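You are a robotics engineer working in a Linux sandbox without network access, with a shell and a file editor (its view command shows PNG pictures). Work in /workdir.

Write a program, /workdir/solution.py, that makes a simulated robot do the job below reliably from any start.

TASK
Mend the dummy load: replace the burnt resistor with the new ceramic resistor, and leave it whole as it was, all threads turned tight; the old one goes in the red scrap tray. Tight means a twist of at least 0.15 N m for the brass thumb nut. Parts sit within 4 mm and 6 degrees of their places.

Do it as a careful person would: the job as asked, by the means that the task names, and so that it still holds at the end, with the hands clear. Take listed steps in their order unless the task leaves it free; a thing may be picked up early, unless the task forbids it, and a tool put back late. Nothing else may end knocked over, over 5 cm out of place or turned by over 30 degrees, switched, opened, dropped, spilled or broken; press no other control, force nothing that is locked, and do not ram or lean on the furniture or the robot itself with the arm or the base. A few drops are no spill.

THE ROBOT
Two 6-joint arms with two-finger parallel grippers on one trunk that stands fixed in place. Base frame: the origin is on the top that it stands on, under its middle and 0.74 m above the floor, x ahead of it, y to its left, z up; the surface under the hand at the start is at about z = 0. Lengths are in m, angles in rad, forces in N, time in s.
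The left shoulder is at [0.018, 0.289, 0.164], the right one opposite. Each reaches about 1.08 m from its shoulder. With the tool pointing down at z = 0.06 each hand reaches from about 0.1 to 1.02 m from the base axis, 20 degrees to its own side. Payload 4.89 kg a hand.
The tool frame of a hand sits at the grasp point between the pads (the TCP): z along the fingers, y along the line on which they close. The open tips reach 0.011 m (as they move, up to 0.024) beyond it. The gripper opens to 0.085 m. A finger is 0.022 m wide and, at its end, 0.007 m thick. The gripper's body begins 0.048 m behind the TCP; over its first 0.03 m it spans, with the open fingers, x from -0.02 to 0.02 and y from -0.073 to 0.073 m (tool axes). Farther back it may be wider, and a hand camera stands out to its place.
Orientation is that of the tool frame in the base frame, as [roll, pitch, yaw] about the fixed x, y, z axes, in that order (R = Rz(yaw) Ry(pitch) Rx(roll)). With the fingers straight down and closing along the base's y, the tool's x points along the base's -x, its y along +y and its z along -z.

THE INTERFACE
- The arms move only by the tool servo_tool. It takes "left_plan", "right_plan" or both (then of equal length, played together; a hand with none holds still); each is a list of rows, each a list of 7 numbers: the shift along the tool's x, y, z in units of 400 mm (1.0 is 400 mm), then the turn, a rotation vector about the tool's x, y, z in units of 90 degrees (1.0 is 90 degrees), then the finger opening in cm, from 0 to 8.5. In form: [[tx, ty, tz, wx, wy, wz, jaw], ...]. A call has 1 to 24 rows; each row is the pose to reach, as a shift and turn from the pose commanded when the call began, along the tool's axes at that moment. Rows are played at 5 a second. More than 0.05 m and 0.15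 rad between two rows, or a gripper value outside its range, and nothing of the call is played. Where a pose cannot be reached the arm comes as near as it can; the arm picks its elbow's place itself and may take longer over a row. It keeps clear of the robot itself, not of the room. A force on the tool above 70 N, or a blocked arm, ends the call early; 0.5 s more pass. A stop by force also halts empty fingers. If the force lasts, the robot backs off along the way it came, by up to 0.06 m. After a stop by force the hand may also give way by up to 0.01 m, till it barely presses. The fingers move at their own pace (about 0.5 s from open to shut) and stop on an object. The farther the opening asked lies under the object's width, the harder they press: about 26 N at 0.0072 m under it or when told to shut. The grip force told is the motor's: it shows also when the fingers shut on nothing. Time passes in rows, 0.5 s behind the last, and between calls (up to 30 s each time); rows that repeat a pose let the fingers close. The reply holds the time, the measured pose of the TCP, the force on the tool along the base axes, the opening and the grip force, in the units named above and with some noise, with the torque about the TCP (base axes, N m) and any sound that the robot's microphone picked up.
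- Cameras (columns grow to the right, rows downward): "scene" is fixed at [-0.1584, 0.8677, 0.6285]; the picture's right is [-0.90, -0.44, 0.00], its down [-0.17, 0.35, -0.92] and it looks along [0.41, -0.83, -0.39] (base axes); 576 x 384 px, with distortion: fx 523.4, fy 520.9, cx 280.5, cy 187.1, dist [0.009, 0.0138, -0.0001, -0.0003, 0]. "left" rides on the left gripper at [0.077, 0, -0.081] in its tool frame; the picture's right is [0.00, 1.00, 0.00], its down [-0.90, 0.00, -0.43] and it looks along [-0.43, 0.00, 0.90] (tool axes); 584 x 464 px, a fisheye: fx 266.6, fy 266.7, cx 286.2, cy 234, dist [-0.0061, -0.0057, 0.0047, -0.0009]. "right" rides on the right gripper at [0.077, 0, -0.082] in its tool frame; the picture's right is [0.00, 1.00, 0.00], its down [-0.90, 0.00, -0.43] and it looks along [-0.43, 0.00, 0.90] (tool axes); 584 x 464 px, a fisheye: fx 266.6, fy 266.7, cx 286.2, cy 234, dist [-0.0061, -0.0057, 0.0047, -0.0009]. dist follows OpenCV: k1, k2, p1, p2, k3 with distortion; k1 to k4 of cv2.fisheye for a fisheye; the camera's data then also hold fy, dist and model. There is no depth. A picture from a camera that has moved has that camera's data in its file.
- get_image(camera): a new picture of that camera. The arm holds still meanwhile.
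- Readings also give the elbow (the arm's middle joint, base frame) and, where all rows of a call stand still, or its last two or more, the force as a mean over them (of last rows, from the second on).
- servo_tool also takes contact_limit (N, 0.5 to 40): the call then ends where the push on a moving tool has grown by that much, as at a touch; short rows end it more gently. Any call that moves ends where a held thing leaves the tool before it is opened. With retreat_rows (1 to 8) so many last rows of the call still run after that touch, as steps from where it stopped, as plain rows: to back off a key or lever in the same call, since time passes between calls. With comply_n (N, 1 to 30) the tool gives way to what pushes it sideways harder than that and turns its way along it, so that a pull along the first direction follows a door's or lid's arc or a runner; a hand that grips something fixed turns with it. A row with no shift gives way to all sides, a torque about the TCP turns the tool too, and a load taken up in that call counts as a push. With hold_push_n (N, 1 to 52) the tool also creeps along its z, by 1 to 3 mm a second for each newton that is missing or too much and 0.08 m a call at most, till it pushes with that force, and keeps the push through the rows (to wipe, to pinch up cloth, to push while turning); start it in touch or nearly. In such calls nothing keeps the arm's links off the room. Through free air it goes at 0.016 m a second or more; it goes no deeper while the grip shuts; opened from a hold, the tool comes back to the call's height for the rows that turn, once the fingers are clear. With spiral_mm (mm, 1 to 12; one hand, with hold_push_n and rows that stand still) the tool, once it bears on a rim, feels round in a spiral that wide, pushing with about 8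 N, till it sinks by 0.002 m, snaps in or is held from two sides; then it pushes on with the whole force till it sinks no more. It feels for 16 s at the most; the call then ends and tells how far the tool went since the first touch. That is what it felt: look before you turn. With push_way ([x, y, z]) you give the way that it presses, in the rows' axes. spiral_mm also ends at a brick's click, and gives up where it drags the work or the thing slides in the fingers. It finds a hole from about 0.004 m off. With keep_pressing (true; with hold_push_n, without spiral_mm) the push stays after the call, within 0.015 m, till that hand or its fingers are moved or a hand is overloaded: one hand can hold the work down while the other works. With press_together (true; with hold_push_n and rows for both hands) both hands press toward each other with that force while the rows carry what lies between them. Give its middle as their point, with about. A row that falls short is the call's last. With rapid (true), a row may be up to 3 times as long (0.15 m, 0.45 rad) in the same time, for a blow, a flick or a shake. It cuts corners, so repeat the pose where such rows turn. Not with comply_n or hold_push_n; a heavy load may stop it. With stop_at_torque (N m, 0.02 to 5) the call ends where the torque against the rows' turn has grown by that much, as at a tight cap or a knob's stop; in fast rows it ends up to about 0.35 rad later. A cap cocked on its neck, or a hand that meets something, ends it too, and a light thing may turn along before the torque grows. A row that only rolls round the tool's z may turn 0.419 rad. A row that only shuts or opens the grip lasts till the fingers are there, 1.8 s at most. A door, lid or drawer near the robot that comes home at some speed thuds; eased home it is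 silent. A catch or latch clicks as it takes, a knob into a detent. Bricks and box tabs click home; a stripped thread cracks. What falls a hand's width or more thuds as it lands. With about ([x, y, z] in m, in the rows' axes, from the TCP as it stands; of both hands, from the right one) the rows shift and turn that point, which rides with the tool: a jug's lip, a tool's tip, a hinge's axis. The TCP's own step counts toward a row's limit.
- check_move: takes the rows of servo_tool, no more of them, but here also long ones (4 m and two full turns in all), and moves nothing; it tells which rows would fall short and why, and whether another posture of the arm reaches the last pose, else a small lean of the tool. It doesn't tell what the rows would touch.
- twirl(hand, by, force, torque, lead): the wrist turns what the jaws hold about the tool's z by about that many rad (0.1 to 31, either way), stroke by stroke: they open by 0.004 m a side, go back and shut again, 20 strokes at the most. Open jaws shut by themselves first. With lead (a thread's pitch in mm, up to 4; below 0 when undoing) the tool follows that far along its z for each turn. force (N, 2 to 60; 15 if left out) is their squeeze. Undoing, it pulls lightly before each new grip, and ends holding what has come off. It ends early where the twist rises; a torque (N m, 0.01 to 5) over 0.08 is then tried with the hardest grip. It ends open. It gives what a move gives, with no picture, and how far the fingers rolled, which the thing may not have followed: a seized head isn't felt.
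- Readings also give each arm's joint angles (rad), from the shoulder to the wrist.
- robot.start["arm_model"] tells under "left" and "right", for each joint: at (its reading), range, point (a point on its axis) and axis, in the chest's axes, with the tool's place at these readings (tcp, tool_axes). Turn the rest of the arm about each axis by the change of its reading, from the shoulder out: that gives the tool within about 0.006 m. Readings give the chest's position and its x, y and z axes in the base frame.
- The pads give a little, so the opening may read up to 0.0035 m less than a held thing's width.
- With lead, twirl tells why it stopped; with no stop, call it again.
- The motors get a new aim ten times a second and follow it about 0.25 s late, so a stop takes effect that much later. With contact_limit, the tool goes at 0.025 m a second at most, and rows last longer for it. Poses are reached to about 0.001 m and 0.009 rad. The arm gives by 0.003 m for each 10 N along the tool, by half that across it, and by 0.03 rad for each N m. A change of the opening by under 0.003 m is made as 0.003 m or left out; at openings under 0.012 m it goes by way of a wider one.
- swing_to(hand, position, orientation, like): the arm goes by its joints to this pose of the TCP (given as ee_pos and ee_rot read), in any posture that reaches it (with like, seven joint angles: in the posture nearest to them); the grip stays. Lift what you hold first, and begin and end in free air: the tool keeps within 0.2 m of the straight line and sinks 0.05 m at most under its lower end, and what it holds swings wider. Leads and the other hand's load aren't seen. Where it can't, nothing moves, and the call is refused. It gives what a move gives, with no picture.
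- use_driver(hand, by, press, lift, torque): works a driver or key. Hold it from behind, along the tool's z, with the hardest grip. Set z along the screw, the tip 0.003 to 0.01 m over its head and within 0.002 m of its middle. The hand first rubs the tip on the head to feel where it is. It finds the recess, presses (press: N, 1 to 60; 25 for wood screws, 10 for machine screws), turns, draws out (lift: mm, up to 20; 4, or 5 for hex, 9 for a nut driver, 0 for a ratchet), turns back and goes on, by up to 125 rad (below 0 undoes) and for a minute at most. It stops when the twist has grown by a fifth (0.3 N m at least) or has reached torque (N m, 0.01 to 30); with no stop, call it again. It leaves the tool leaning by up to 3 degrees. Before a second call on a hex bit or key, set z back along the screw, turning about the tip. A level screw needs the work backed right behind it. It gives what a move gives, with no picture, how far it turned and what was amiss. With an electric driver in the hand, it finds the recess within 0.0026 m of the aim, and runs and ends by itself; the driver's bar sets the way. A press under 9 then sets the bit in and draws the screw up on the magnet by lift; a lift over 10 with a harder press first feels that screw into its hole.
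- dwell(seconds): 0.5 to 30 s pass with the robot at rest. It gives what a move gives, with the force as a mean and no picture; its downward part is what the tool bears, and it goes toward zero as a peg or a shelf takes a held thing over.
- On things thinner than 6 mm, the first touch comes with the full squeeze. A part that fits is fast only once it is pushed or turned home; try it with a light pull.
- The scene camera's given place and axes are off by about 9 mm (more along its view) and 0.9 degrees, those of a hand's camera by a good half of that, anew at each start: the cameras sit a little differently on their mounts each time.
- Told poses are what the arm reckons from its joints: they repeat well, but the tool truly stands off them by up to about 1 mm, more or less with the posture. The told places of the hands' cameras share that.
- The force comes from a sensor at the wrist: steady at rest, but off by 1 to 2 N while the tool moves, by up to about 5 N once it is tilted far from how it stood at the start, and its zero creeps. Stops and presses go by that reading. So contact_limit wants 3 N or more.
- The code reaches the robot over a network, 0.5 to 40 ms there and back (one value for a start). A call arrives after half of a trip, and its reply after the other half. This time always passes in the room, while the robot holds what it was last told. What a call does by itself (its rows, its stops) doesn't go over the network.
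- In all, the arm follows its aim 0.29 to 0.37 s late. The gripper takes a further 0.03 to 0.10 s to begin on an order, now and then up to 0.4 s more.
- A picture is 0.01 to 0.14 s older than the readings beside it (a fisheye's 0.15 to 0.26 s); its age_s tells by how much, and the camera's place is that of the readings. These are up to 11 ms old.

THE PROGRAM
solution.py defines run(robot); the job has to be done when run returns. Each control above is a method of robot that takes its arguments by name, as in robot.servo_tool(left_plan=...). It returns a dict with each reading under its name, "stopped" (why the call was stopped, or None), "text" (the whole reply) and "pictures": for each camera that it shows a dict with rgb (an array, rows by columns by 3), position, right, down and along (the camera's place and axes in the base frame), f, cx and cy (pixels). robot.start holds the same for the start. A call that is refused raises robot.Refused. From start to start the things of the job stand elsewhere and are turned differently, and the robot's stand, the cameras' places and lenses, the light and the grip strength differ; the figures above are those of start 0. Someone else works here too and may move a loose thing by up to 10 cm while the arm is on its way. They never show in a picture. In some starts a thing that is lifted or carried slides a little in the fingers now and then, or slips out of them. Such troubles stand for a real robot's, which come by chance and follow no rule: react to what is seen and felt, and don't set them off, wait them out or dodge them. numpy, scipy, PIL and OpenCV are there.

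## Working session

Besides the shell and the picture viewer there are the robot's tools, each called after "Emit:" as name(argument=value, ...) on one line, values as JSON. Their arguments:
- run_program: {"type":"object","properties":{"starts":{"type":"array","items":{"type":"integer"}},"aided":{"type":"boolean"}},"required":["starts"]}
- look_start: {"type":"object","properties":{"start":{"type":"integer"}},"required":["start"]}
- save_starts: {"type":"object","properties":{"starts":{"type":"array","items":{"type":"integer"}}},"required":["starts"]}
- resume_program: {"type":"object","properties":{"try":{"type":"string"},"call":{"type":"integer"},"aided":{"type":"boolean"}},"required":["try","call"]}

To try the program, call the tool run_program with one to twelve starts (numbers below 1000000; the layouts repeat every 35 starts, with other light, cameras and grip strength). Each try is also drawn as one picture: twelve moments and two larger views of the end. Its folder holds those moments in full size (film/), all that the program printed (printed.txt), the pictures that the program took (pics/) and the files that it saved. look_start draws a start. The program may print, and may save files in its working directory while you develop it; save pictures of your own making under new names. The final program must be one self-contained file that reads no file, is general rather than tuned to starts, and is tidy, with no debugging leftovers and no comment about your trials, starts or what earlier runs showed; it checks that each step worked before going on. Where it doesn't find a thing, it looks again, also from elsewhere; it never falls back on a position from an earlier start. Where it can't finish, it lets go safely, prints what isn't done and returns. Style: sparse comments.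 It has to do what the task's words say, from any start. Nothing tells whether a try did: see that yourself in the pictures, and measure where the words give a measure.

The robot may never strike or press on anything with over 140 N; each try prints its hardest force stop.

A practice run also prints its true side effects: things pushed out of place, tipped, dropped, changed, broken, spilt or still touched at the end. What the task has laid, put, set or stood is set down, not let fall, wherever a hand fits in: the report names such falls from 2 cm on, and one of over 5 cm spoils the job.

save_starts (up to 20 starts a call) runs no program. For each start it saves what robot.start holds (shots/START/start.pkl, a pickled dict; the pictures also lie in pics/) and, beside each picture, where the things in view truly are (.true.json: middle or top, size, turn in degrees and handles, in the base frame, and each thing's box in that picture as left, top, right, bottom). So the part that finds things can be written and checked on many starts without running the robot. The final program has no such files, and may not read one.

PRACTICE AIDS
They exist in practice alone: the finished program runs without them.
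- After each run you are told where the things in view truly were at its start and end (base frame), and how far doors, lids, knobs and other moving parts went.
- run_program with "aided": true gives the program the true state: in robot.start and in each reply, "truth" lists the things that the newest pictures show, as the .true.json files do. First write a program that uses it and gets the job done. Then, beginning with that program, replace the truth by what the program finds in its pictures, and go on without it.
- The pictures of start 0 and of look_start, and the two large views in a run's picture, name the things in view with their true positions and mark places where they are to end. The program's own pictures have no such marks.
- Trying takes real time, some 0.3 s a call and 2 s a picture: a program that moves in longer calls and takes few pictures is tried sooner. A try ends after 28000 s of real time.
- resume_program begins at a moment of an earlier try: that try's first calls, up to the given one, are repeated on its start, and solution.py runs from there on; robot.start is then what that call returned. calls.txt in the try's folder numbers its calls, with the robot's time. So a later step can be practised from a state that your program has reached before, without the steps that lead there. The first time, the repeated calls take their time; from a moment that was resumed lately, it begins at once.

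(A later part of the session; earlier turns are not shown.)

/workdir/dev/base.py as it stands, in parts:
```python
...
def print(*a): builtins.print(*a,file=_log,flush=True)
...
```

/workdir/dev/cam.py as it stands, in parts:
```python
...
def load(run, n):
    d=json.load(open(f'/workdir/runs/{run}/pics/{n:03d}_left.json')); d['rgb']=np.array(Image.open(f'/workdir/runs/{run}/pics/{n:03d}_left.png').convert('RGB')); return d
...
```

```bash
cd /workdir; python - <<'E'
import pickle,collections,re
R=pickle.load(open('runs/015_start0/reach.pkl','rb'))
seen={}
for k,v in R.items():
    t=re.sub(r'-?[\d.]+','#',v['text']); seen.setdefault(t,(chr(97+len(seen)),k,v))
for t,(c,k,v) in seen.items(): print(c,k,v)
xs=sorted({k[0] for k in R}); ys=sorted({k[1] for k in R}); print('    ',' '.join('%3d'%round(y*100) for y in ys))
for x in xs: print('%.2f'%x,' '.join('  '+seen[re.sub(r'-?[\d.]+','#',R[x,y]['text'])][0] for y in ys))
E
sed 's/\], \[/\n/g; s/, / /g' runs/015_start0/log.txt | grep -v -e ^left -e ^chest | cut -c1-330
```

```text
a (np.float64(0.14), np.float64(-0.3)) {'stopped': None, 'text': "right hand would fall short: row 1, 2 (row 1: the arm would meet the robot's body; short by 0.067 m and 0.0 rad; no clear posture reaches the last pose from here; it does with the tool turned by [-0.524, 0.0, 0.0] rad about the base axes)", 'right hand would fall short': "row 1, 2 (row 1: the arm would meet the robot's body; short by 0.067 m and 0.0 rad; no clear posture reaches the last pose from here; it does with the tool turned by [-0.524, 0.0, 0.0] rad about the base axes)", 'truth': [{'name': 'ceramic resistor', 'centre': [0.438, -0.095, 0.019], 'size': [0.016, 0.04, 0.017], 'yaw': 76.0, 'tilt': 0, 'foot_top_z': [0.01, 0.027]}, {'name': 'grey vented hood', 'centre': [0.33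, 0.03, 0.057], 'size': [0.158, 0.056, 0.03], 'yaw': -90.0, 'tilt': 0, 'foot_top_z': [0.042, 0.072]}, {'name': 'brass thumb nut', 'centre': [0.33, 0.094, 0.079], 'size': [0.025, 0.024, 0.014], 'yaw': -90.0, 'tilt': 0, 'foot_top_z': [0.072, 0.086]}, {'name': 'brass thumb nut', 'centre': [0.33, -0.034, 0.079], 'size': [0.025, 0.024, 0.014], 'yaw': -90.0, 'tilt': 0, 'foot_top_z': [0.072, 0.086]}, {'name': 'red scrap tray', 'top': [0.255, -0.185, 0.014], 'size': [0.076, 0.066], 'yaw': -90.0}, {'name': 'finned heat sink', 'centre': [0.329, 0.021, 0.049], 'size': [0.188, 0.097, 0.078], 'yaw': -90.0, 'tilt': 0, 'foot_top_z': [0.01, 0.088]}, {'name': 'green job board', 'centre': [0.32, 0.03, 0.012], 'size': [0.6, 0.28, 0.024], 'yaw': -90.0, 'tilt': 0, 'foot_top_z': [0.0, 0.024]}, {'name': 'dummy load leaflet', 'centre': [0.583, -0.036, 0.133], 'size': [0.42, 0.193, 0.265], 'yaw': -92.0, 'tilt': 0, 'foot_top_z': [0.0, 0.265]}, {'name': 'red scrap tray', 'centre': [0.255, -0.185, 0.022], 'size': [0.086, 0.076, 0.024], 'yaw': -90.0, 'tilt': 0, 'foot_top_z': [0.01, 0.034]}, {'name': 'duster', 'centre': [0.302, 0.501, 0.018], 'corners': [[0.18, 0.528, 0.007], [0.363, 0.384, 0.002], [0.45, 0.507, 0.001], [0.276, 0.575, 0.001]], 'top_z': 0.064, 'own_corners': [[0.232, 0.476, 0.001], [0.18, 0.528, 0.007], [0.45, 0.507, 0.001], [0.328, 0.386, 0.001]], 'lies_open': 0.28}]}
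b (np.float64(0.14), np.float64(-0.2)) {'stopped': None, 'text': "right hand would fall short: row 2 (row 2: the arm would meet the robot's body; short by 0.009 m and 0.0 rad; no clear posture reaches the last pose from here; it does with the tool turned by [-0.192, -0.192, 0.0] rad about the base axes)", 'right hand would fall short': "row 2 (row 2: the arm would meet the robot's body; short by 0.009 m and 0.0 rad; no clear posture reaches the last pose from here; it does with the tool turned by [-0.192, -0.192, 0.0] rad about the base axes)", 'truth': [{'name': 'ceramic resistor', 'centre': [0.438, -0.095, 0.019], 'size': [0.016, 0.04, 0.017], 'yaw': 76.0, 'tilt': 0, 'foot_top_z': [0.01, 0.027]}, {'name': 'grey vented hood', 'centre': [0.33, 0.03, 0.057], 'size': [0.158, 0.056, 0.03], 'yaw': -90.0, 'tilt': 0, 'foot_top_z': [0.042, 0.072]}, {'name': 'brass thumb nut', 'centre': [0.33, 0.094, 0.079], 'size': [0.025, 0.024, 0.014], 'yaw': -90.0, 'tilt': 0, 'foot_top_z': [0.072, 0.086]}, {'name': 'brass thumb nut', 'centre': [0.33, -0.034, 0.079], 'size': [0.025, 0.024, 0.014], 'yaw': -90.0, 'tilt': 0, 'foot_top_z': [0.072, 0.086]}, {'name': 'red scrap tray', 'top': [0.255, -0.185, 0.014], 'size': [0.076, 0.066], 'yaw': -90.0}, {'name': 'finned heat sink', 'centre': [0.329, 0.021, 0.049], 'size': [0.188, 0.097, 0.078], 'yaw': -90.0, 'tilt': 0, 'foot_top_z': [0.01, 0.088]}, {'name': 'green job board', 'centre': [0.32, 0.03, 0.012], 'size': [0.6, 0.28, 0.024], 'yaw': -90.0, 'tilt': 0, 'foot_top_z': [0.0, 0.024]}, {'name': 'dummy load leaflet', 'centre': [0.583, -0.036, 0.133], 'size': [0.42, 0.193, 0.265], 'yaw': -92.0, 'tilt': 0, 'foot_top_z': [0.0, 0.265]}, {'name': 'red scrap tray', 'centre': [0.255, -0.185, 0.022], 'size': [0.086, 0.076, 0.024], 'yaw': -90.0, 'tilt': 0,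 'foot_top_z': [0.01, 0.034]}, {'name': 'duster', 'centre': [0.302, 0.501, 0.018], 'corners': [[0.18, 0.528, 0.007], [0.363, 0.384, 0.002], [0.45, 0.507, 0.001], [0.276, 0.575, 0.001]], 'top_z': 0.064, 'own_corners': [[0.232, 0.476, 0.001], [0.18, 0.528, 0.007], [0.45, 0.507, 0.001], [0.328, 0.386, 0.001]], 'lies_open': 0.28}]}
c (np.float64(0.14), np.float64(-0.15)) {'stopped': None, 'text': 'every row is in reach', 'every row is in reach': '', 'truth': [{'name': 'ceramic resistor', 'centre': [0.438, -0.095, 0.019], 'size': [0.016, 0.04, 0.017], 'yaw': 76.0, 'tilt': 0, 'foot_top_z': [0.01, 0.027]}, {'name': 'grey vented hood', 'centre': [0.33, 0.03, 0.057], 'size': [0.158, 0.056, 0.03], 'yaw': -90.0, 'tilt': 0, 'foot_top_z': [0.042, 0.072]}, {'name': 'brass thumb nut', 'centre': [0.33, 0.094, 0.079], 'size': [0.025, 0.024, 0.014], 'yaw': -90.0, 'tilt': 0, 'foot_top_z': [0.072, 0.086]}, {'name': 'brass thumb nut', 'centre': [0.33, -0.034, 0.079], 'size': [0.025, 0.024, 0.014], 'yaw': -90.0, 'tilt': 0, 'foot_top_z': [0.072, 0.086]}, {'name': 'red scrap tray', 'top': [0.255, -0.185, 0.014], 'size': [0.076, 0.066], 'yaw': -90.0}, {'name': 'finned heat sink', 'centre': [0.329, 0.021, 0.049], 'size': [0.188, 0.097, 0.078], 'yaw': -90.0, 'tilt': 0, 'foot_top_z': [0.01, 0.088]}, {'name': 'green job board', 'centre': [0.32, 0.03, 0.012], 'size': [0.6, 0.28, 0.024], 'yaw': -90.0, 'tilt': 0, 'foot_top_z': [0.0, 0.024]}, {'name': 'dummy load leaflet', 'centre': [0.583, -0.036, 0.133], 'size': [0.42, 0.193, 0.265], 'yaw': -92.0, 'tilt': 0, 'foot_top_z': [0.0, 0.265]}, {'name': 'red scrap tray', 'centre': [0.255, -0.185, 0.022], 'size': [0.086, 0.076, 0.024], 'yaw': -90.0, 'tilt': 0, 'foot_top_z': [0.01, 0.034]}, {'name': 'duster', 'centre': [0.302, 0.501, 0.018], 'corners': [[0.18,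 0.528, 0.007], [0.363, 0.384, 0.002], [0.45, 0.507, 0.001], [0.276, 0.575, 0.001]], 'top_z': 0.064, 'own_corners': [[0.232, 0.476, 0.001], [0.18, 0.528, 0.007], [0.45, 0.507, 0.001], [0.328, 0.386, 0.001]], 'lies_open': 0.28}]}
d (np.float64(0.14), np.float64(0.1)) {'stopped': None, 'text': 'right hand would fall short: row 1, 2 (row 1: the arm would meet the other arm; short by 0.102 m and 0.0 rad; another posture of the arm reaches the last pose)', 'right hand would fall short': 'row 1, 2 (row 1: the arm would meet the other arm; short by 0.102 m and 0.0 rad; another posture of the arm reaches the last pose)', 'truth': [{'name': 'ceramic resistor', 'centre': [0.438, -0.095, 0.019], 'size': [0.016, 0.04, 0.017], 'yaw': 76.0, 'tilt': 0, 'foot_top_z': [0.01, 0.027]}, {'name': 'grey vented hood', 'centre': [0.33, 0.03, 0.057], 'size': [0.158, 0.056, 0.03], 'yaw': -90.0, 'tilt': 0, 'foot_top_z': [0.042, 0.072]}, {'name': 'brass thumb nut', 'centre': [0.33, 0.094, 0.079], 'size': [0.025, 0.024, 0.014], 'yaw': -90.0, 'tilt': 0, 'foot_top_z': [0.072, 0.086]}, {'name': 'brass thumb nut', 'centre': [0.33, -0.034, 0.079], 'size': [0.025, 0.024, 0.014], 'yaw': -90.0, 'tilt': 0, 'foot_top_z': [0.072, 0.086]}, {'name': 'red scrap tray', 'top': [0.255, -0.185, 0.014], 'size': [0.076, 0.066], 'yaw': -90.0}, {'name': 'finned heat sink', 'centre': [0.329, 0.021, 0.049], 'size': [0.188, 0.097, 0.078], 'yaw': -90.0, 'tilt': 0, 'foot_top_z': [0.01, 0.088]}, {'name': 'green job board', 'centre': [0.32, 0.03, 0.012], 'size': [0.6, 0.28, 0.024], 'yaw': -90.0, 'tilt': 0, 'foot_top_z': [0.0, 0.024]}, {'name': 'dummy load leaflet', 'centre': [0.583, -0.036, 0.133], 'size': [0.42, 0.193, 0.265], 'yaw': -92.0, 'tilt': 0, 'foot_top_z': [0.0, 0.265]}, {'name': 'red scrap tray', 'centre': [0.255, -0.185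, 0.022], 'size': [0.086, 0.076, 0.024], 'yaw': -90.0, 'tilt': 0, 'foot_top_z': [0.01, 0.034]}, {'name': 'duster', 'centre': [0.302, 0.501, 0.018], 'corners': [[0.18, 0.528, 0.007], [0.363, 0.384, 0.002], [0.45, 0.507, 0.001], [0.276, 0.575, 0.001]], 'top_z': 0.064, 'own_corners': [[0.232, 0.476, 0.001], [0.18, 0.528, 0.007], [0.45, 0.507, 0.001], [0.328, 0.386, 0.001]], 'lies_open': 0.28}]}
e (np.float64(0.14), np.float64(0.2)) {'stopped': None, 'text': 'right hand would fall short: row 1, 2 (row 1: the arm would meet the other arm; short by 0.144 m and 0.0 rad; no clear posture reaches the last pose from here; it does with the tool turned by [0.0, -0.262, 0.0] rad about the base axes)', 'right hand would fall short': 'row 1, 2 (row 1: the arm would meet the other arm; short by 0.144 m and 0.0 rad; no clear posture reaches the last pose from here; it does with the tool turned by [0.0, -0.262, 0.0] rad about the base axes)', 'truth': [{'name': 'ceramic resistor', 'centre': [0.438, -0.095, 0.019], 'size': [0.016, 0.04, 0.017], 'yaw': 76.0, 'tilt': 0, 'foot_top_z': [0.01, 0.027]}, {'name': 'grey vented hood', 'centre': [0.33, 0.03, 0.057], 'size': [0.158, 0.056, 0.03], 'yaw': -90.0, 'tilt': 0, 'foot_top_z': [0.042, 0.072]}, {'name': 'brass thumb nut', 'centre': [0.33, 0.094, 0.079], 'size': [0.025, 0.024, 0.014], 'yaw': -90.0, 'tilt': 0, 'foot_top_z': [0.072, 0.086]}, {'name': 'brass thumb nut', 'centre': [0.33, -0.034, 0.079], 'size': [0.025, 0.024, 0.014], 'yaw': -90.0, 'tilt': 0, 'foot_top_z': [0.072, 0.086]}, {'name': 'red scrap tray', 'top': [0.255, -0.185, 0.014], 'size': [0.076, 0.066], 'yaw': -90.0}, {'name': 'finned heat sink', 'centre': [0.329, 0.021, 0.049], 'size': [0.188, 0.097, 0.078], 'yaw': -90.0, 'tilt': 0, 'foot_top_z': [0.01, 0.088]}, {'name': 'green job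 board', 'centre': [0.32, 0.03, 0.012], 'size': [0.6, 0.28, 0.024], 'yaw': -90.0, 'tilt': 0, 'foot_top_z': [0.0, 0.024]}, {'name': 'dummy load leaflet', 'centre': [0.583, -0.036, 0.133], 'size': [0.42, 0.193, 0.265], 'yaw': -92.0, 'tilt': 0, 'foot_top_z': [0.0, 0.265]}, {'name': 'red scrap tray', 'centre': [0.255, -0.185, 0.022], 'size': [0.086, 0.076, 0.024], 'yaw': -90.0, 'tilt': 0, 'foot_top_z': [0.01, 0.034]}, {'name': 'duster', 'centre': [0.302, 0.501, 0.018], 'corners': [[0.18, 0.528, 0.007], [0.363, 0.384, 0.002], [0.45, 0.507, 0.001], [0.276, 0.575, 0.001]], 'top_z': 0.064, 'own_corners': [[0.232, 0.476, 0.001], [0.18, 0.528, 0.007], [0.45, 0.507, 0.001], [0.328, 0.386, 0.001]], 'lies_open': 0.28}]}
f (np.float64(0.14), np.float64(0.35)) {'stopped': None, 'text': 'right hand would fall short: row 1, 2 (row 1: the arm would meet the other arm; short by 0.208 m and 0.0 rad; no clear posture reaches the last pose from here)', 'right hand would fall short': 'row 1, 2 (row 1: the arm would meet the other arm; short by 0.208 m and 0.0 rad; no clear posture reaches the last pose from here)', 'truth': [{'name': 'ceramic resistor', 'centre': [0.438, -0.095, 0.019], 'size': [0.016, 0.04, 0.017], 'yaw': 76.0, 'tilt': 0, 'foot_top_z': [0.01, 0.027]}, {'name': 'grey vented hood', 'centre': [0.33, 0.03, 0.057], 'size': [0.158, 0.056, 0.03], 'yaw': -90.0, 'tilt': 0, 'foot_top_z': [0.042, 0.072]}, {'name': 'brass thumb nut', 'centre': [0.33, 0.094, 0.079], 'size': [0.025, 0.024, 0.014], 'yaw': -90.0, 'tilt': 0, 'foot_top_z': [0.072, 0.086]}, {'name': 'brass thumb nut', 'centre': [0.33, -0.034, 0.079], 'size': [0.025, 0.024, 0.014], 'yaw': -90.0, 'tilt': 0, 'foot_top_z': [0.072, 0.086]}, {'name': 'red scrap tray', 'top': [0.255, -0.185, 0.014], 'size': [0.076, 0.066], 'yaw': -90.0},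 {'name': 'finned heat sink', 'centre': [0.329, 0.021, 0.049], 'size': [0.188, 0.097, 0.078], 'yaw': -90.0, 'tilt': 0, 'foot_top_z': [0.01, 0.088]}, {'name': 'green job board', 'centre': [0.32, 0.03, 0.012], 'size': [0.6, 0.28, 0.024], 'yaw': -90.0, 'tilt': 0, 'foot_top_z': [0.0, 0.024]}, {'name': 'dummy load leaflet', 'centre': [0.583, -0.036, 0.133], 'size': [0.42, 0.193, 0.265], 'yaw': -92.0, 'tilt': 0, 'foot_top_z': [0.0, 0.265]}, {'name': 'red scrap tray', 'centre': [0.255, -0.185, 0.022], 'size': [0.086, 0.076, 0.024], 'yaw': -90.0, 'tilt': 0, 'foot_top_z': [0.01, 0.034]}, {'name': 'duster', 'centre': [0.302, 0.501, 0.018], 'corners': [[0.18, 0.528, 0.007], [0.363, 0.384, 0.002], [0.45, 0.507, 0.001], [0.276, 0.575, 0.001]], 'top_z': 0.064, 'own_corners': [[0.232, 0.476, 0.001], [0.18, 0.528, 0.007], [0.45, 0.507, 0.001], [0.328, 0.386, 0.001]], 'lies_open': 0.28}]}
g (np.float64(0.18), np.float64(0.1)) {'stopped': None, 'text': 'right hand would fall short: row 1 (row 1: the arm would meet the other arm; short by 0.062 m and 0.0 rad; another posture of the arm reaches the last pose)', 'right hand would fall short': 'row 1 (row 1: the arm would meet the other arm; short by 0.062 m and 0.0 rad; another posture of the arm reaches the last pose)', 'truth': [{'name': 'ceramic resistor', 'centre': [0.438, -0.095, 0.019], 'size': [0.016, 0.04, 0.017], 'yaw': 76.0, 'tilt': 0, 'foot_top_z': [0.01, 0.027]}, {'name': 'grey vented hood', 'centre': [0.33, 0.03, 0.057], 'size': [0.158, 0.056, 0.03], 'yaw': -90.0, 'tilt': 0, 'foot_top_z': [0.042, 0.072]}, {'name': 'brass thumb nut', 'centre': [0.33, 0.094, 0.079], 'size': [0.025, 0.024, 0.014], 'yaw': -90.0, 'tilt': 0, 'foot_top_z': [0.072, 0.086]}, {'name': 'brass thumb nut', 'centre': [0.33, -0.034, 0.079], 'size': [0.025, 0.024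, 0.014], 'yaw': -90.0, 'tilt': 0, 'foot_top_z': [0.072, 0.086]}, {'name': 'red scrap tray', 'top': [0.255, -0.185, 0.014], 'size': [0.076, 0.066], 'yaw': -90.0}, {'name': 'finned heat sink', 'centre': [0.329, 0.021, 0.049], 'size': [0.188, 0.097, 0.078], 'yaw': -90.0, 'tilt': 0, 'foot_top_z': [0.01, 0.088]}, {'name': 'green job board', 'centre': [0.32, 0.03, 0.012], 'size': [0.6, 0.28, 0.024], 'yaw': -90.0, 'tilt': 0, 'foot_top_z': [0.0, 0.024]}, {'name': 'dummy load leaflet', 'centre': [0.583, -0.036, 0.133], 'size': [0.42, 0.193, 0.265], 'yaw': -92.0, 'tilt': 0, 'foot_top_z': [0.0, 0.265]}, {'name': 'red scrap tray', 'centre': [0.255, -0.185, 0.022], 'size': [0.086, 0.076, 0.024], 'yaw': -90.0, 'tilt': 0, 'foot_top_z': [0.01, 0.034]}, {'name': 'duster', 'centre': [0.302, 0.501, 0.018], 'corners': [[0.18, 0.528, 0.007], [0.363, 0.384, 0.002], [0.45, 0.507, 0.001], [0.276, 0.575, 0.001]], 'top_z': 0.064, 'own_corners': [[0.232, 0.476, 0.001], [0.18, 0.528, 0.007], [0.45, 0.507, 0.001], [0.328, 0.386, 0.001]], 'lies_open': 0.28}]}
h (np.float64(0.38), np.float64(0.45)) {'stopped': None, 'text': 'right hand would fall short: row 1, 2 (row 1: joint 3 at its end (1 is at the shoulder); short by 0.029 m and 0.0 rad; no clear posture reaches the last pose from here; it does with the tool turned by [0.524, 0.0, 0.0] rad about the base axes)', 'right hand would fall short': 'row 1, 2 (row 1: joint 3 at its end (1 is at the shoulder); short by 0.029 m and 0.0 rad; no clear posture reaches the last pose from here; it does with the tool turned by [0.524, 0.0, 0.0] rad about the base axes)', 'truth': [{'name': 'ceramic resistor', 'centre': [0.438, -0.095, 0.019], 'size': [0.016, 0.04, 0.017], 'yaw': 76.0, 'tilt': 0, 'foot_top_z': [0.01, 0.027]}, {'name': 'grey vented hood', 'centre':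 [0.33, 0.03, 0.057], 'size': [0.158, 0.056, 0.03], 'yaw': -90.0, 'tilt': 0, 'foot_top_z': [0.042, 0.072]}, {'name': 'brass thumb nut', 'centre': [0.33, 0.094, 0.079], 'size': [0.025, 0.024, 0.014], 'yaw': -90.0, 'tilt': 0, 'foot_top_z': [0.072, 0.086]}, {'name': 'brass thumb nut', 'centre': [0.33, -0.034, 0.079], 'size': [0.025, 0.024, 0.014], 'yaw': -90.0, 'tilt': 0, 'foot_top_z': [0.072, 0.086]}, {'name': 'red scrap tray', 'top': [0.255, -0.185, 0.014], 'size': [0.076, 0.066], 'yaw': -90.0}, {'name': 'finned heat sink', 'centre': [0.329, 0.021, 0.049], 'size': [0.188, 0.097, 0.078], 'yaw': -90.0, 'tilt': 0, 'foot_top_z': [0.01, 0.088]}, {'name': 'green job board', 'centre': [0.32, 0.03, 0.012], 'size': [0.6, 0.28, 0.024], 'yaw': -90.0, 'tilt': 0, 'foot_top_z': [0.0, 0.024]}, {'name': 'dummy load leaflet', 'centre': [0.583, -0.036, 0.133], 'size': [0.42, 0.193, 0.265], 'yaw': -92.0, 'tilt': 0, 'foot_top_z': [0.0, 0.265]}, {'name': 'red scrap tray', 'centre': [0.255, -0.185, 0.022], 'size': [0.086, 0.076, 0.024], 'yaw': -90.0, 'tilt': 0, 'foot_top_z': [0.01, 0.034]}, {'name': 'duster', 'centre': [0.302, 0.501, 0.018], 'corners': [[0.18, 0.528, 0.007], [0.363, 0.384, 0.002], [0.45, 0.507, 0.001], [0.276, 0.575, 0.001]], 'top_z': 0.064, 'own_corners': [[0.232, 0.476, 0.001], [0.18, 0.528, 0.007], [0.45, 0.507, 0.001], [0.328, 0.386, 0.001]], 'lies_open': 0.28}]}
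i (np.float64(0.38), np.float64(0.5)) {'stopped': None, 'text': 'right hand would fall short: row 1, 2 (row 1: joint 3 at its end (1 is at the shoulder); short by 0.08 m and 0.0 rad; no clear posture reaches the last pose from here)', 'right hand would fall short': 'row 1, 2 (row 1: joint 3 at its end (1 is at the shoulder); short by 0.08 m and 0.0 rad; no clear posture reaches the last pose from here)', 'truth': [{'name': 'ceramic resistor', 'centre': [0.438, -0.095, 0.019], 'size': [0.016, 0.04, 0.017], 'yaw': 76.0, 'tilt': 0, 'foot_top_z': [0.01, 0.027]}, {'name': 'grey vented hood', 'centre': [0.33, 0.03, 0.057], 'size': [0.158, 0.056, 0.03], 'yaw': -90.0, 'tilt': 0, 'foot_top_z': [0.042, 0.072]}, {'name': 'brass thumb nut', 'centre': [0.33, 0.094, 0.079], 'size': [0.025, 0.024, 0.014], 'yaw': -90.0, 'tilt': 0, 'foot_top_z': [0.072, 0.086]}, {'name': 'brass thumb nut', 'centre': [0.33, -0.034, 0.079], 'size': [0.025, 0.024, 0.014], 'yaw': -90.0, 'tilt': 0, 'foot_top_z': [0.072, 0.086]}, {'name': 'red scrap tray', 'top': [0.255, -0.185, 0.014], 'size': [0.076, 0.066], 'yaw': -90.0}, {'name': 'finned heat sink', 'centre': [0.329, 0.021, 0.049], 'size': [0.188, 0.097, 0.078], 'yaw': -90.0, 'tilt': 0, 'foot_top_z': [0.01, 0.088]}, {'name': 'green job board', 'centre': [0.32, 0.03, 0.012], 'size': [0.6, 0.28, 0.024], 'yaw': -90.0, 'tilt': 0, 'foot_top_z': [0.0, 0.024]}, {'name': 'dummy load leaflet', 'centre': [0.583, -0.036, 0.133], 'size': [0.42, 0.193, 0.265], 'yaw': -92.0, 'tilt': 0, 'foot_top_z': [0.0, 0.265]}, {'name': 'red scrap tray', 'centre': [0.255, -0.185, 0.022], 'size': [0.086, 0.076, 0.024], 'yaw': -90.0, 'tilt': 0, 'foot_top_z': [0.01, 0.034]}, {'name': 'duster', 'centre': [0.302, 0.501, 0.018], 'corners': [[0.18, 0.528, 0.007], [0.363, 0.384, 0.002], [0.45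, 0.507, 0.001], [0.276, 0.575, 0.001]], 'top_z': 0.064, 'own_corners': [[0.232, 0.476, 0.001], [0.18, 0.528, 0.007], [0.45, 0.507, 0.001], [0.328, 0.386, 0.001]], 'lies_open': 0.28}]}
j (np.float64(0.46), np.float64(0.4)) {'stopped': None, 'text': 'right hand would fall short: row 1 (row 1: joint 3 at its end (1 is at the shoulder); short by 0.013 m and 0.0 rad; another posture of the arm reaches the last pose)', 'right hand would fall short': 'row 1 (row 1: joint 3 at its end (1 is at the shoulder); short by 0.013 m and 0.0 rad; another posture of the arm reaches the last pose)', 'truth': [{'name': 'ceramic resistor', 'centre': [0.438, -0.095, 0.019], 'size': [0.016, 0.04, 0.017], 'yaw': 76.0, 'tilt': 0, 'foot_top_z': [0.01, 0.027]}, {'name': 'grey vented hood', 'centre': [0.33, 0.03, 0.057], 'size': [0.158, 0.056, 0.03], 'yaw': -90.0, 'tilt': 0, 'foot_top_z': [0.042, 0.072]}, {'name': 'brass thumb nut', 'centre': [0.33, 0.094, 0.079], 'size': [0.025, 0.024, 0.014], 'yaw': -90.0, 'tilt': 0, 'foot_top_z': [0.072, 0.086]}, {'name': 'brass thumb nut', 'centre': [0.33, -0.034, 0.079], 'size': [0.025, 0.024, 0.014], 'yaw': -90.0, 'tilt': 0, 'foot_top_z': [0.072, 0.086]}, {'name': 'red scrap tray', 'top': [0.255, -0.185, 0.014], 'size': [0.076, 0.066], 'yaw': -90.0}, {'name': 'finned heat sink', 'centre': [0.329, 0.021, 0.049], 'size': [0.188, 0.097, 0.078], 'yaw': -90.0, 'tilt': 0, 'foot_top_z': [0.01, 0.088]}, {'name': 'green job board', 'centre': [0.32, 0.03, 0.012], 'size': [0.6, 0.28, 0.024], 'yaw': -90.0, 'tilt': 0, 'foot_top_z': [0.0, 0.024]}, {'name': 'dummy load leaflet', 'centre': [0.583, -0.036, 0.133], 'size': [0.42, 0.193, 0.265], 'yaw': -92.0, 'tilt': 0, 'foot_top_z': [0.0, 0.265]}, {'name': 'red scrap tray', 'centre': [0.255, -0.185, 0.022], 'size': [0.086, 0.076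, 0.024], 'yaw': -90.0, 'tilt': 0, 'foot_top_z': [0.01, 0.034]}, {'name': 'duster', 'centre': [0.302, 0.501, 0.018], 'corners': [[0.18, 0.528, 0.007], [0.363, 0.384, 0.002], [0.45, 0.507, 0.001], [0.276, 0.575, 0.001]], 'top_z': 0.064, 'own_corners': [[0.232, 0.476, 0.001], [0.18, 0.528, 0.007], [0.45, 0.507, 0.001], [0.328, 0.386, 0.001]], 'lies_open': 0.28}]}
     -30 -25 -20 -15 -10  -5   0   5  10  15  20  25  30  35  40  45  50
0.14   a   a   b   c   c   c   c   c   d   d   e   e   e   f   f   f   f
0.18   a   a   c   c   c   c   c   c   g   d   e   e   f   f   f   f   f
0.22   a   b   c   c   c   c   c   c   g   g   d   e   e   f   f   f   f
0.26   b   c   c   c   c   c   c   c   c   c   c   d   e   f   f   f   f
0.30   c   c   c   c   c   c   c   c   c   c   c   c   d   e   f   f   f
0.34   c   c   c   c   c   c   c   c   c   c   c   c   c   d   d   d   f
0.38   c   c   c   c   c   c   c   c   c   c   c   c   c   c   c   h   i
0.42   c   c   c   c   c   c   c   c   c   c   c   c   c   c   c   h   i
0.46   c   c   c   c   c   c   c   c   c   c   c   c   c   c   j   h   i
axis 0
[[0.1 0.3 0.4 0.3 0.5 0.7 0.8 1.0 1.1 1.3 1.4 0.6 0.8 1.0 1.1 1.0 0.8 0.7 0.5 0.4 0.2 1.1 0.9 0.8 0.6 0.5 0.3 0.2 0.0 -0.1
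-0.1 -0.1 -0.1 0.4 0.3 0.4 0.4 0.4 0.4 0.4 0.4 -0.3 -0.3 -0.3 -0.3 -0.3 -0.3 -0.3 -0.3 -0.3 -0.3 0.3 0.3 0.3 0.3 0.3 0.3 0.3 0.3 0.3
-0.5 -0.4 -0.4 -0.5 -0.4 -0.4 -0.4 -0.4 -0.4 -0.4 -0.4 -0.2 -0.2 -0.2 -0.2 -0.2 -0.2 -0.2 -0.2 -0.2 -0.2 -0.3 -0.3 -0.3 -0.3 -0.3 -0.3 -0.3 -0.3 -0.3
0.6 0.6 0.6 0.6 0.6 0.6 0.6 0.6 0.6 0.6 0.6 0.6 0.6 0.6 0.6 0.6 0.6 0.6 0.6 0.6 0.6 0.6 0.6 0.6 0.6 0.6 0.6 0.6 0.6 0.6
2.0 2.0 2.0 2.0 2.0 2.0 2.0 2.0 2.0 2.0 2.0 2.0 2.0 2.0 2.0 2.0 2.0 2.0 2.0 2.0 2.0 2.0 2.0 2.0 2.0 2.0 2.0 2.0 2.0 2.0
1.2 1.2 1.2 1.2 1.2 1.2 1.2 1.2 1.2 1.2 1.2 1.2 1.2 1.2 1.2 1.2 1.2 1.2 1.2 1.2 1.2 1.2 1.2 1.2 1.2 1.2 1.2 1.2 1.2 1.2]]
axis 1
[[-0.1 -0.1 -0.1 -0.1 0.2 0.2 0.2 0.2 0.2 0.2 0.2 0.2 0.2 0.2 0.2 0.2 0.2 0.2 0.2 0.2 0.2 0.2 0.2 0.2 0.2 0.2 0.2 0.2 -0.3 -0.2
0.5 0.6 0.8 0.9 0.1 0.3 0.4 0.6 0.7 0.9 1.0 1.2 1.3 1.5 1.6 1.5 1.3 1.2 1.0 0.9 0.7 0.6 0.4 0.3 0.1 -0.0 -0.2 -0.3 0.4 0.2
-0.3 -0.3 -0.3 -0.3 -0.2 -0.2 -0.2 -0.2 -0.2 -0.2 -0.2 -0.2 -0.2 -0.2 -0.2 -0.2 -0.2 -0.2 -0.2 -0.2 -0.2 -0.2 -0.2 -0.2 -0.2 -0.2 -0.2 -0.2 -0.3 -0.3
0.6 0.6 0.6 0.6 0.6 0.6 0.6 0.6 0.6 0.6 0.6 0.6 0.6 0.6 0.6 0.6 0.6 0.6 0.6 0.6 0.6 0.6 0.6 0.6 0.6 0.6 0.6 0.6 0.6 0.6
2.0 2.0 2.0 2.0 2.0 2.0 2.0 2.0 2.0 2.0 2.0 2.0 2.0 2.0 2.0 2.0 2.0 2.0 2.0 2.0 2.0 2.0 2.0 2.0 2.0 2.0 2.0 2.0 2.0 2.0
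1.2 1.2 1.2 1.2 1.2 1.2 1.2 1.2 1.2 1.2 1.2 1.2 1.2 1.2 1.2 1.2 1.2 1.2 1.2 1.2 1.2 1.2 1.2 1.2 1.2 1.2 1.2 1.2 1.2 1.2]]
axis 2
[[-0.2 -0.2 -0.2 -0.2 -0.2 -0.2 -0.3 -0.3 -0.3 -0.3 -0.3 -0.1 -0.1 -0.1 -0.1 -0.1 -0.1 -0.1 -0.1 -0.2 -0.2 -0.2 -0.2 -0.2 -0.2 -0.1 -0.1 -0.1 -0.1 -0.1
0.2 0.3 0.3 0.3 0.3 0.3 0.3 0.3 0.3 0.3 0.3 0.3 0.2 0.3 0.3 0.3 0.2 0.3 0.2 0.3 0.3 0.3 0.3 0.3 0.3 0.2 0.2 0.2 0.2 0.2
-0.1 -0.9 -0.7 -0.6 -0.4 -0.3 -1.2 -1.1 -0.9 -0.8 -0.6 -1.4 -1.2 -1.1 -0.9 -1.1 -1.2 -1.4 -1.5 -0.5 -0.6 -0.8 -0.9 -1.1 -1.2 -0.4 -0.5 -0.7 -0.8 -1.0
0.6 0.6 0.6 0.6 0.6 0.6 0.6 0.6 0.6 0.6 0.6 0.6 0.6 0.6 0.6 0.6 0.6 0.6 0.6 0.6 0.6 0.6 0.6 0.6 0.6 0.6 0.6 0.6 0.6 0.6
2.0 2.0 2.0 2.0 2.0 2.0 2.0 2.0 2.0 2.0 2.0 2.0 2.0 2.0 2.0 2.0 2.0 2.0 2.0 2.0 2.0 2.0 2.0 2.0 2.0 2.0 2.0 2.0 2.0 2.0
1.2 1.2 1.2 1.2 1.2 1.2 1.2 1.2 1.2 1.2 1.2 1.2 1.2 1.2 1.2 1.2 1.2 1.2 1.2 1.2 1.2 1.2 1.2 1.2 1.2 1.2 1.2 1.2 1.2 1.2]]
still
[[-0.1 -0.1 -0.1 -0.1 -0.1 -0.1 -0.1 -0.1 -0.1 -0.1
0.2 0.2 0.2 0.2 0.2 0.2 0.2 0.2 0.2 0.2
-1.0 -1.0 -1.0 -1.0 -1.0 -1.0 -1.0 -1.0 -1.0 -1.0
0.6 0.6 0.6 0.6 0.6 0.6 0.6 0.6 0.6 0.6
2.0 2.0 2.0 2.0 2.0 2.0 2.0 2.0 2.0 2.0
1.2 1.2 1.2 1.2 1.2 1.2 1.2 1.2 1.2 1.2]]
time_s: 100.2
right_ee_pos: [0.3702 0.0798 0.1599]
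right_ee_rot: [-3.141 0.002 -1.572]
right_ft_force: [-0.2 0.2 0.0]
right_mean force: [-0.11 0.2 0.18]
right_moment: [-0.02 -0.01 -0.01]
right_opening: 0.0499
right_gripper_force: 0.1
right_joint angles: [0.785 0.284 0.0 1.735 2.021 1.569 -0.784]
right_elbow: [0.1388 -0.3311 0.5721]
right joints allow a turn about the tool's z of: [3.84 -2.269]
0.0 1.0 0.0
0.0 0.0 1.0]]
time_s: 101.6
right_ee_pos: [0.2647 0.1765 0.1403]
right_ee_rot: [-3.141 0.002 -1.572]
right_ft_force: [0.3 -0.2 -0.5]
right_moment: [0.05 0.04 -0.01]
right_opening: 0.0852
right_gripper_force: 0.1
right_joint angles: [1.026 0.398 0.0 1.632 2.032 1.571 -0.543]
right_elbow: [0.1391 -0.276 0.556]
right hand out of reach approached as far as the arm can: row 4 (row 4: the arm would meet the other arm; short by 0.035 m and 0.0 rad)
right joints allow a turn about the tool's z of: [3.491 -2.443]
0.0 1.0 0.0
0.0 0.0 1.0]]
time_s: 102.5
right_ee_pos: [0.2651 0.1764 0.1404]
right_ee_rot: [-3.141 0.002 -1.572]
right_ft_force: [0.1 -0.3 -0.3]
right_moment: [0.06 0.01 0.0]
right_opening: 0.0852
right_gripper_force: 0.1
right_joint angles: [1.025 0.396 0.0 1.632 2.032 1.569 -0.545]
right_elbow: [0.1391 -0.276 0.556]
right hand out of reach approached as far as the arm can: row 1 (row 1: the arm would meet the other arm; short by 0.039 m and 0.0 rad)
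right joints allow a turn about the tool's z of: [3.491 -2.443]
0.0 1.0 0.0
0.0 0.0 1.0]]
```

```bash
cd /workdir && ls dev && cat dev/build.sh && cat dev/dbg.py && wc -l dev/p1_vision.py dev/p2_job.py
```

```text
base.py
build.sh
cam.py
cam0.pkl
cam1.pkl
cam21.pkl
cam34.pkl
cam4.pkl
cam7.pkl
dbg.py
e1.py
e2.py
mont.py
off0.npy
off1.npy
off21.npy
off34.npy
off4.npy
off7.npy
p1_vision.py
p2_job.py
pk.py
s1.py
sol.py
t1.py
t2.py
t3.py
v1.py
v2.py
v3.py
v4.py
vt.py
cd /workdir/dev; cat p1_vision.py p2_job.py > sol.py; cp sol.py ../solution.py
[ "$1" = dbg ] && cat dbg.py >> ../solution.py
python -m pyflakes sol.py 2>/dev/null; python -c "import sol"


# ---- debug wrapper
import pickle, builtins, traceback, time
_log = open('log.txt', 'w')
np.set_printoptions(linewidth=200, suppress=True, precision=2)
def L(*a): builtins.print(*a, file=_log, flush=True)
def _mm(p): n = numbers(p); return np.r_[n[:3]*1000, np.degrees(n[3:])].round(1)
class _Spy:
    def __init__(s, robot): s._r = robot; s.n = 0; s.truth = None; s.t = 0
    def __getattr__(s, k):
        f = getattr(s._r, k)
        if k in ('start', 'Refused'): return f
        def g(**kw):
            r = f(**kw); s.n += 1; s.t = r.get('time_s', s.t)
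            if k == 'get_image': s.truth = r.get('truth')
            elif k != 'check_move':
                extra = [l for l in r['text'].split('\n') if not l.startswith(('right', 'left', 'chest', 'time_s'))]
                plan = kw.get('right_plan')
                L(f'  . {s.n} t={s.t:.0f}', k, len(plan) if plan else '', {a: b for a, b in kw.items() if 'plan' not in a} or '', np.array(r['right_ee_pos'])*1000, r['right_ee_rot'], 'F', r['right_ft_force'], 'M', r['right_moment'], 'op', r['right_opening'], r['right_gripper_force'], 'j7', r['right_joint angles'][6], '|'.join(extra)[:300])
            return r
        return g
_picture, _fit, _run = Job.picture, fit, run
_count = [0]
def _pic(self):
    v = _picture(self); _count[0] += 1
    T = self.robot.truth
    pickle.dump(dict(pic=v.picture, p=v.hand[:3, 3], R=v.hand[:3, :3]*FLIP, opening=v.opening, truth=T, offset=self.camera.offset, gain=self.camera.gain, load=self.load, held=self.held and (self.held[0].name, self.held[1])), open('p%03d.pkl' % _count[0], 'wb'))
    L('PIC', _count[0], [(o['name'][:9], o['centre'], o['yaw'], o['tilt']) for o in T or [] if 'centre' in o and not any(w in o['name'] for w in ('board', 'leaflet', 'duster'))])
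    return v
Job.picture = _pic
def fit(views, edges, pose, *a, **k):
    p, s = _fit(views, edges, pose, *a, **k); L('  fit', len(edges), _mm(pose), '->', _mm(p), round(float(s), 2), ('off', _mm(views[0].camera.offset)) if k.get('calibrate') else ''); return p, s
Job.note = lambda self, tag, view=None: L('NOTE', tag, f't={self.robot.t:.0f} call={self.robot.n}', _mm(self.held[1]) if self.held else '')
def _init(self, *a): Exception.__init__(self, *a); L('EXC', type(self).__name__, *a)
Setback.__init__ = _init; Failure.__init__ = _init
def run(robot):
    spy = _Spy(robot)
    try: _run(spy)
    except Exception: L(traceback.format_exc()); print('CRASH', traceback.format_exc()[-300:])
    L('END', spy.t, spy.n, 'cpu', time.process_time())
  334 dev/p1_vision.py
  507 dev/p2_job.py
  841 total
```

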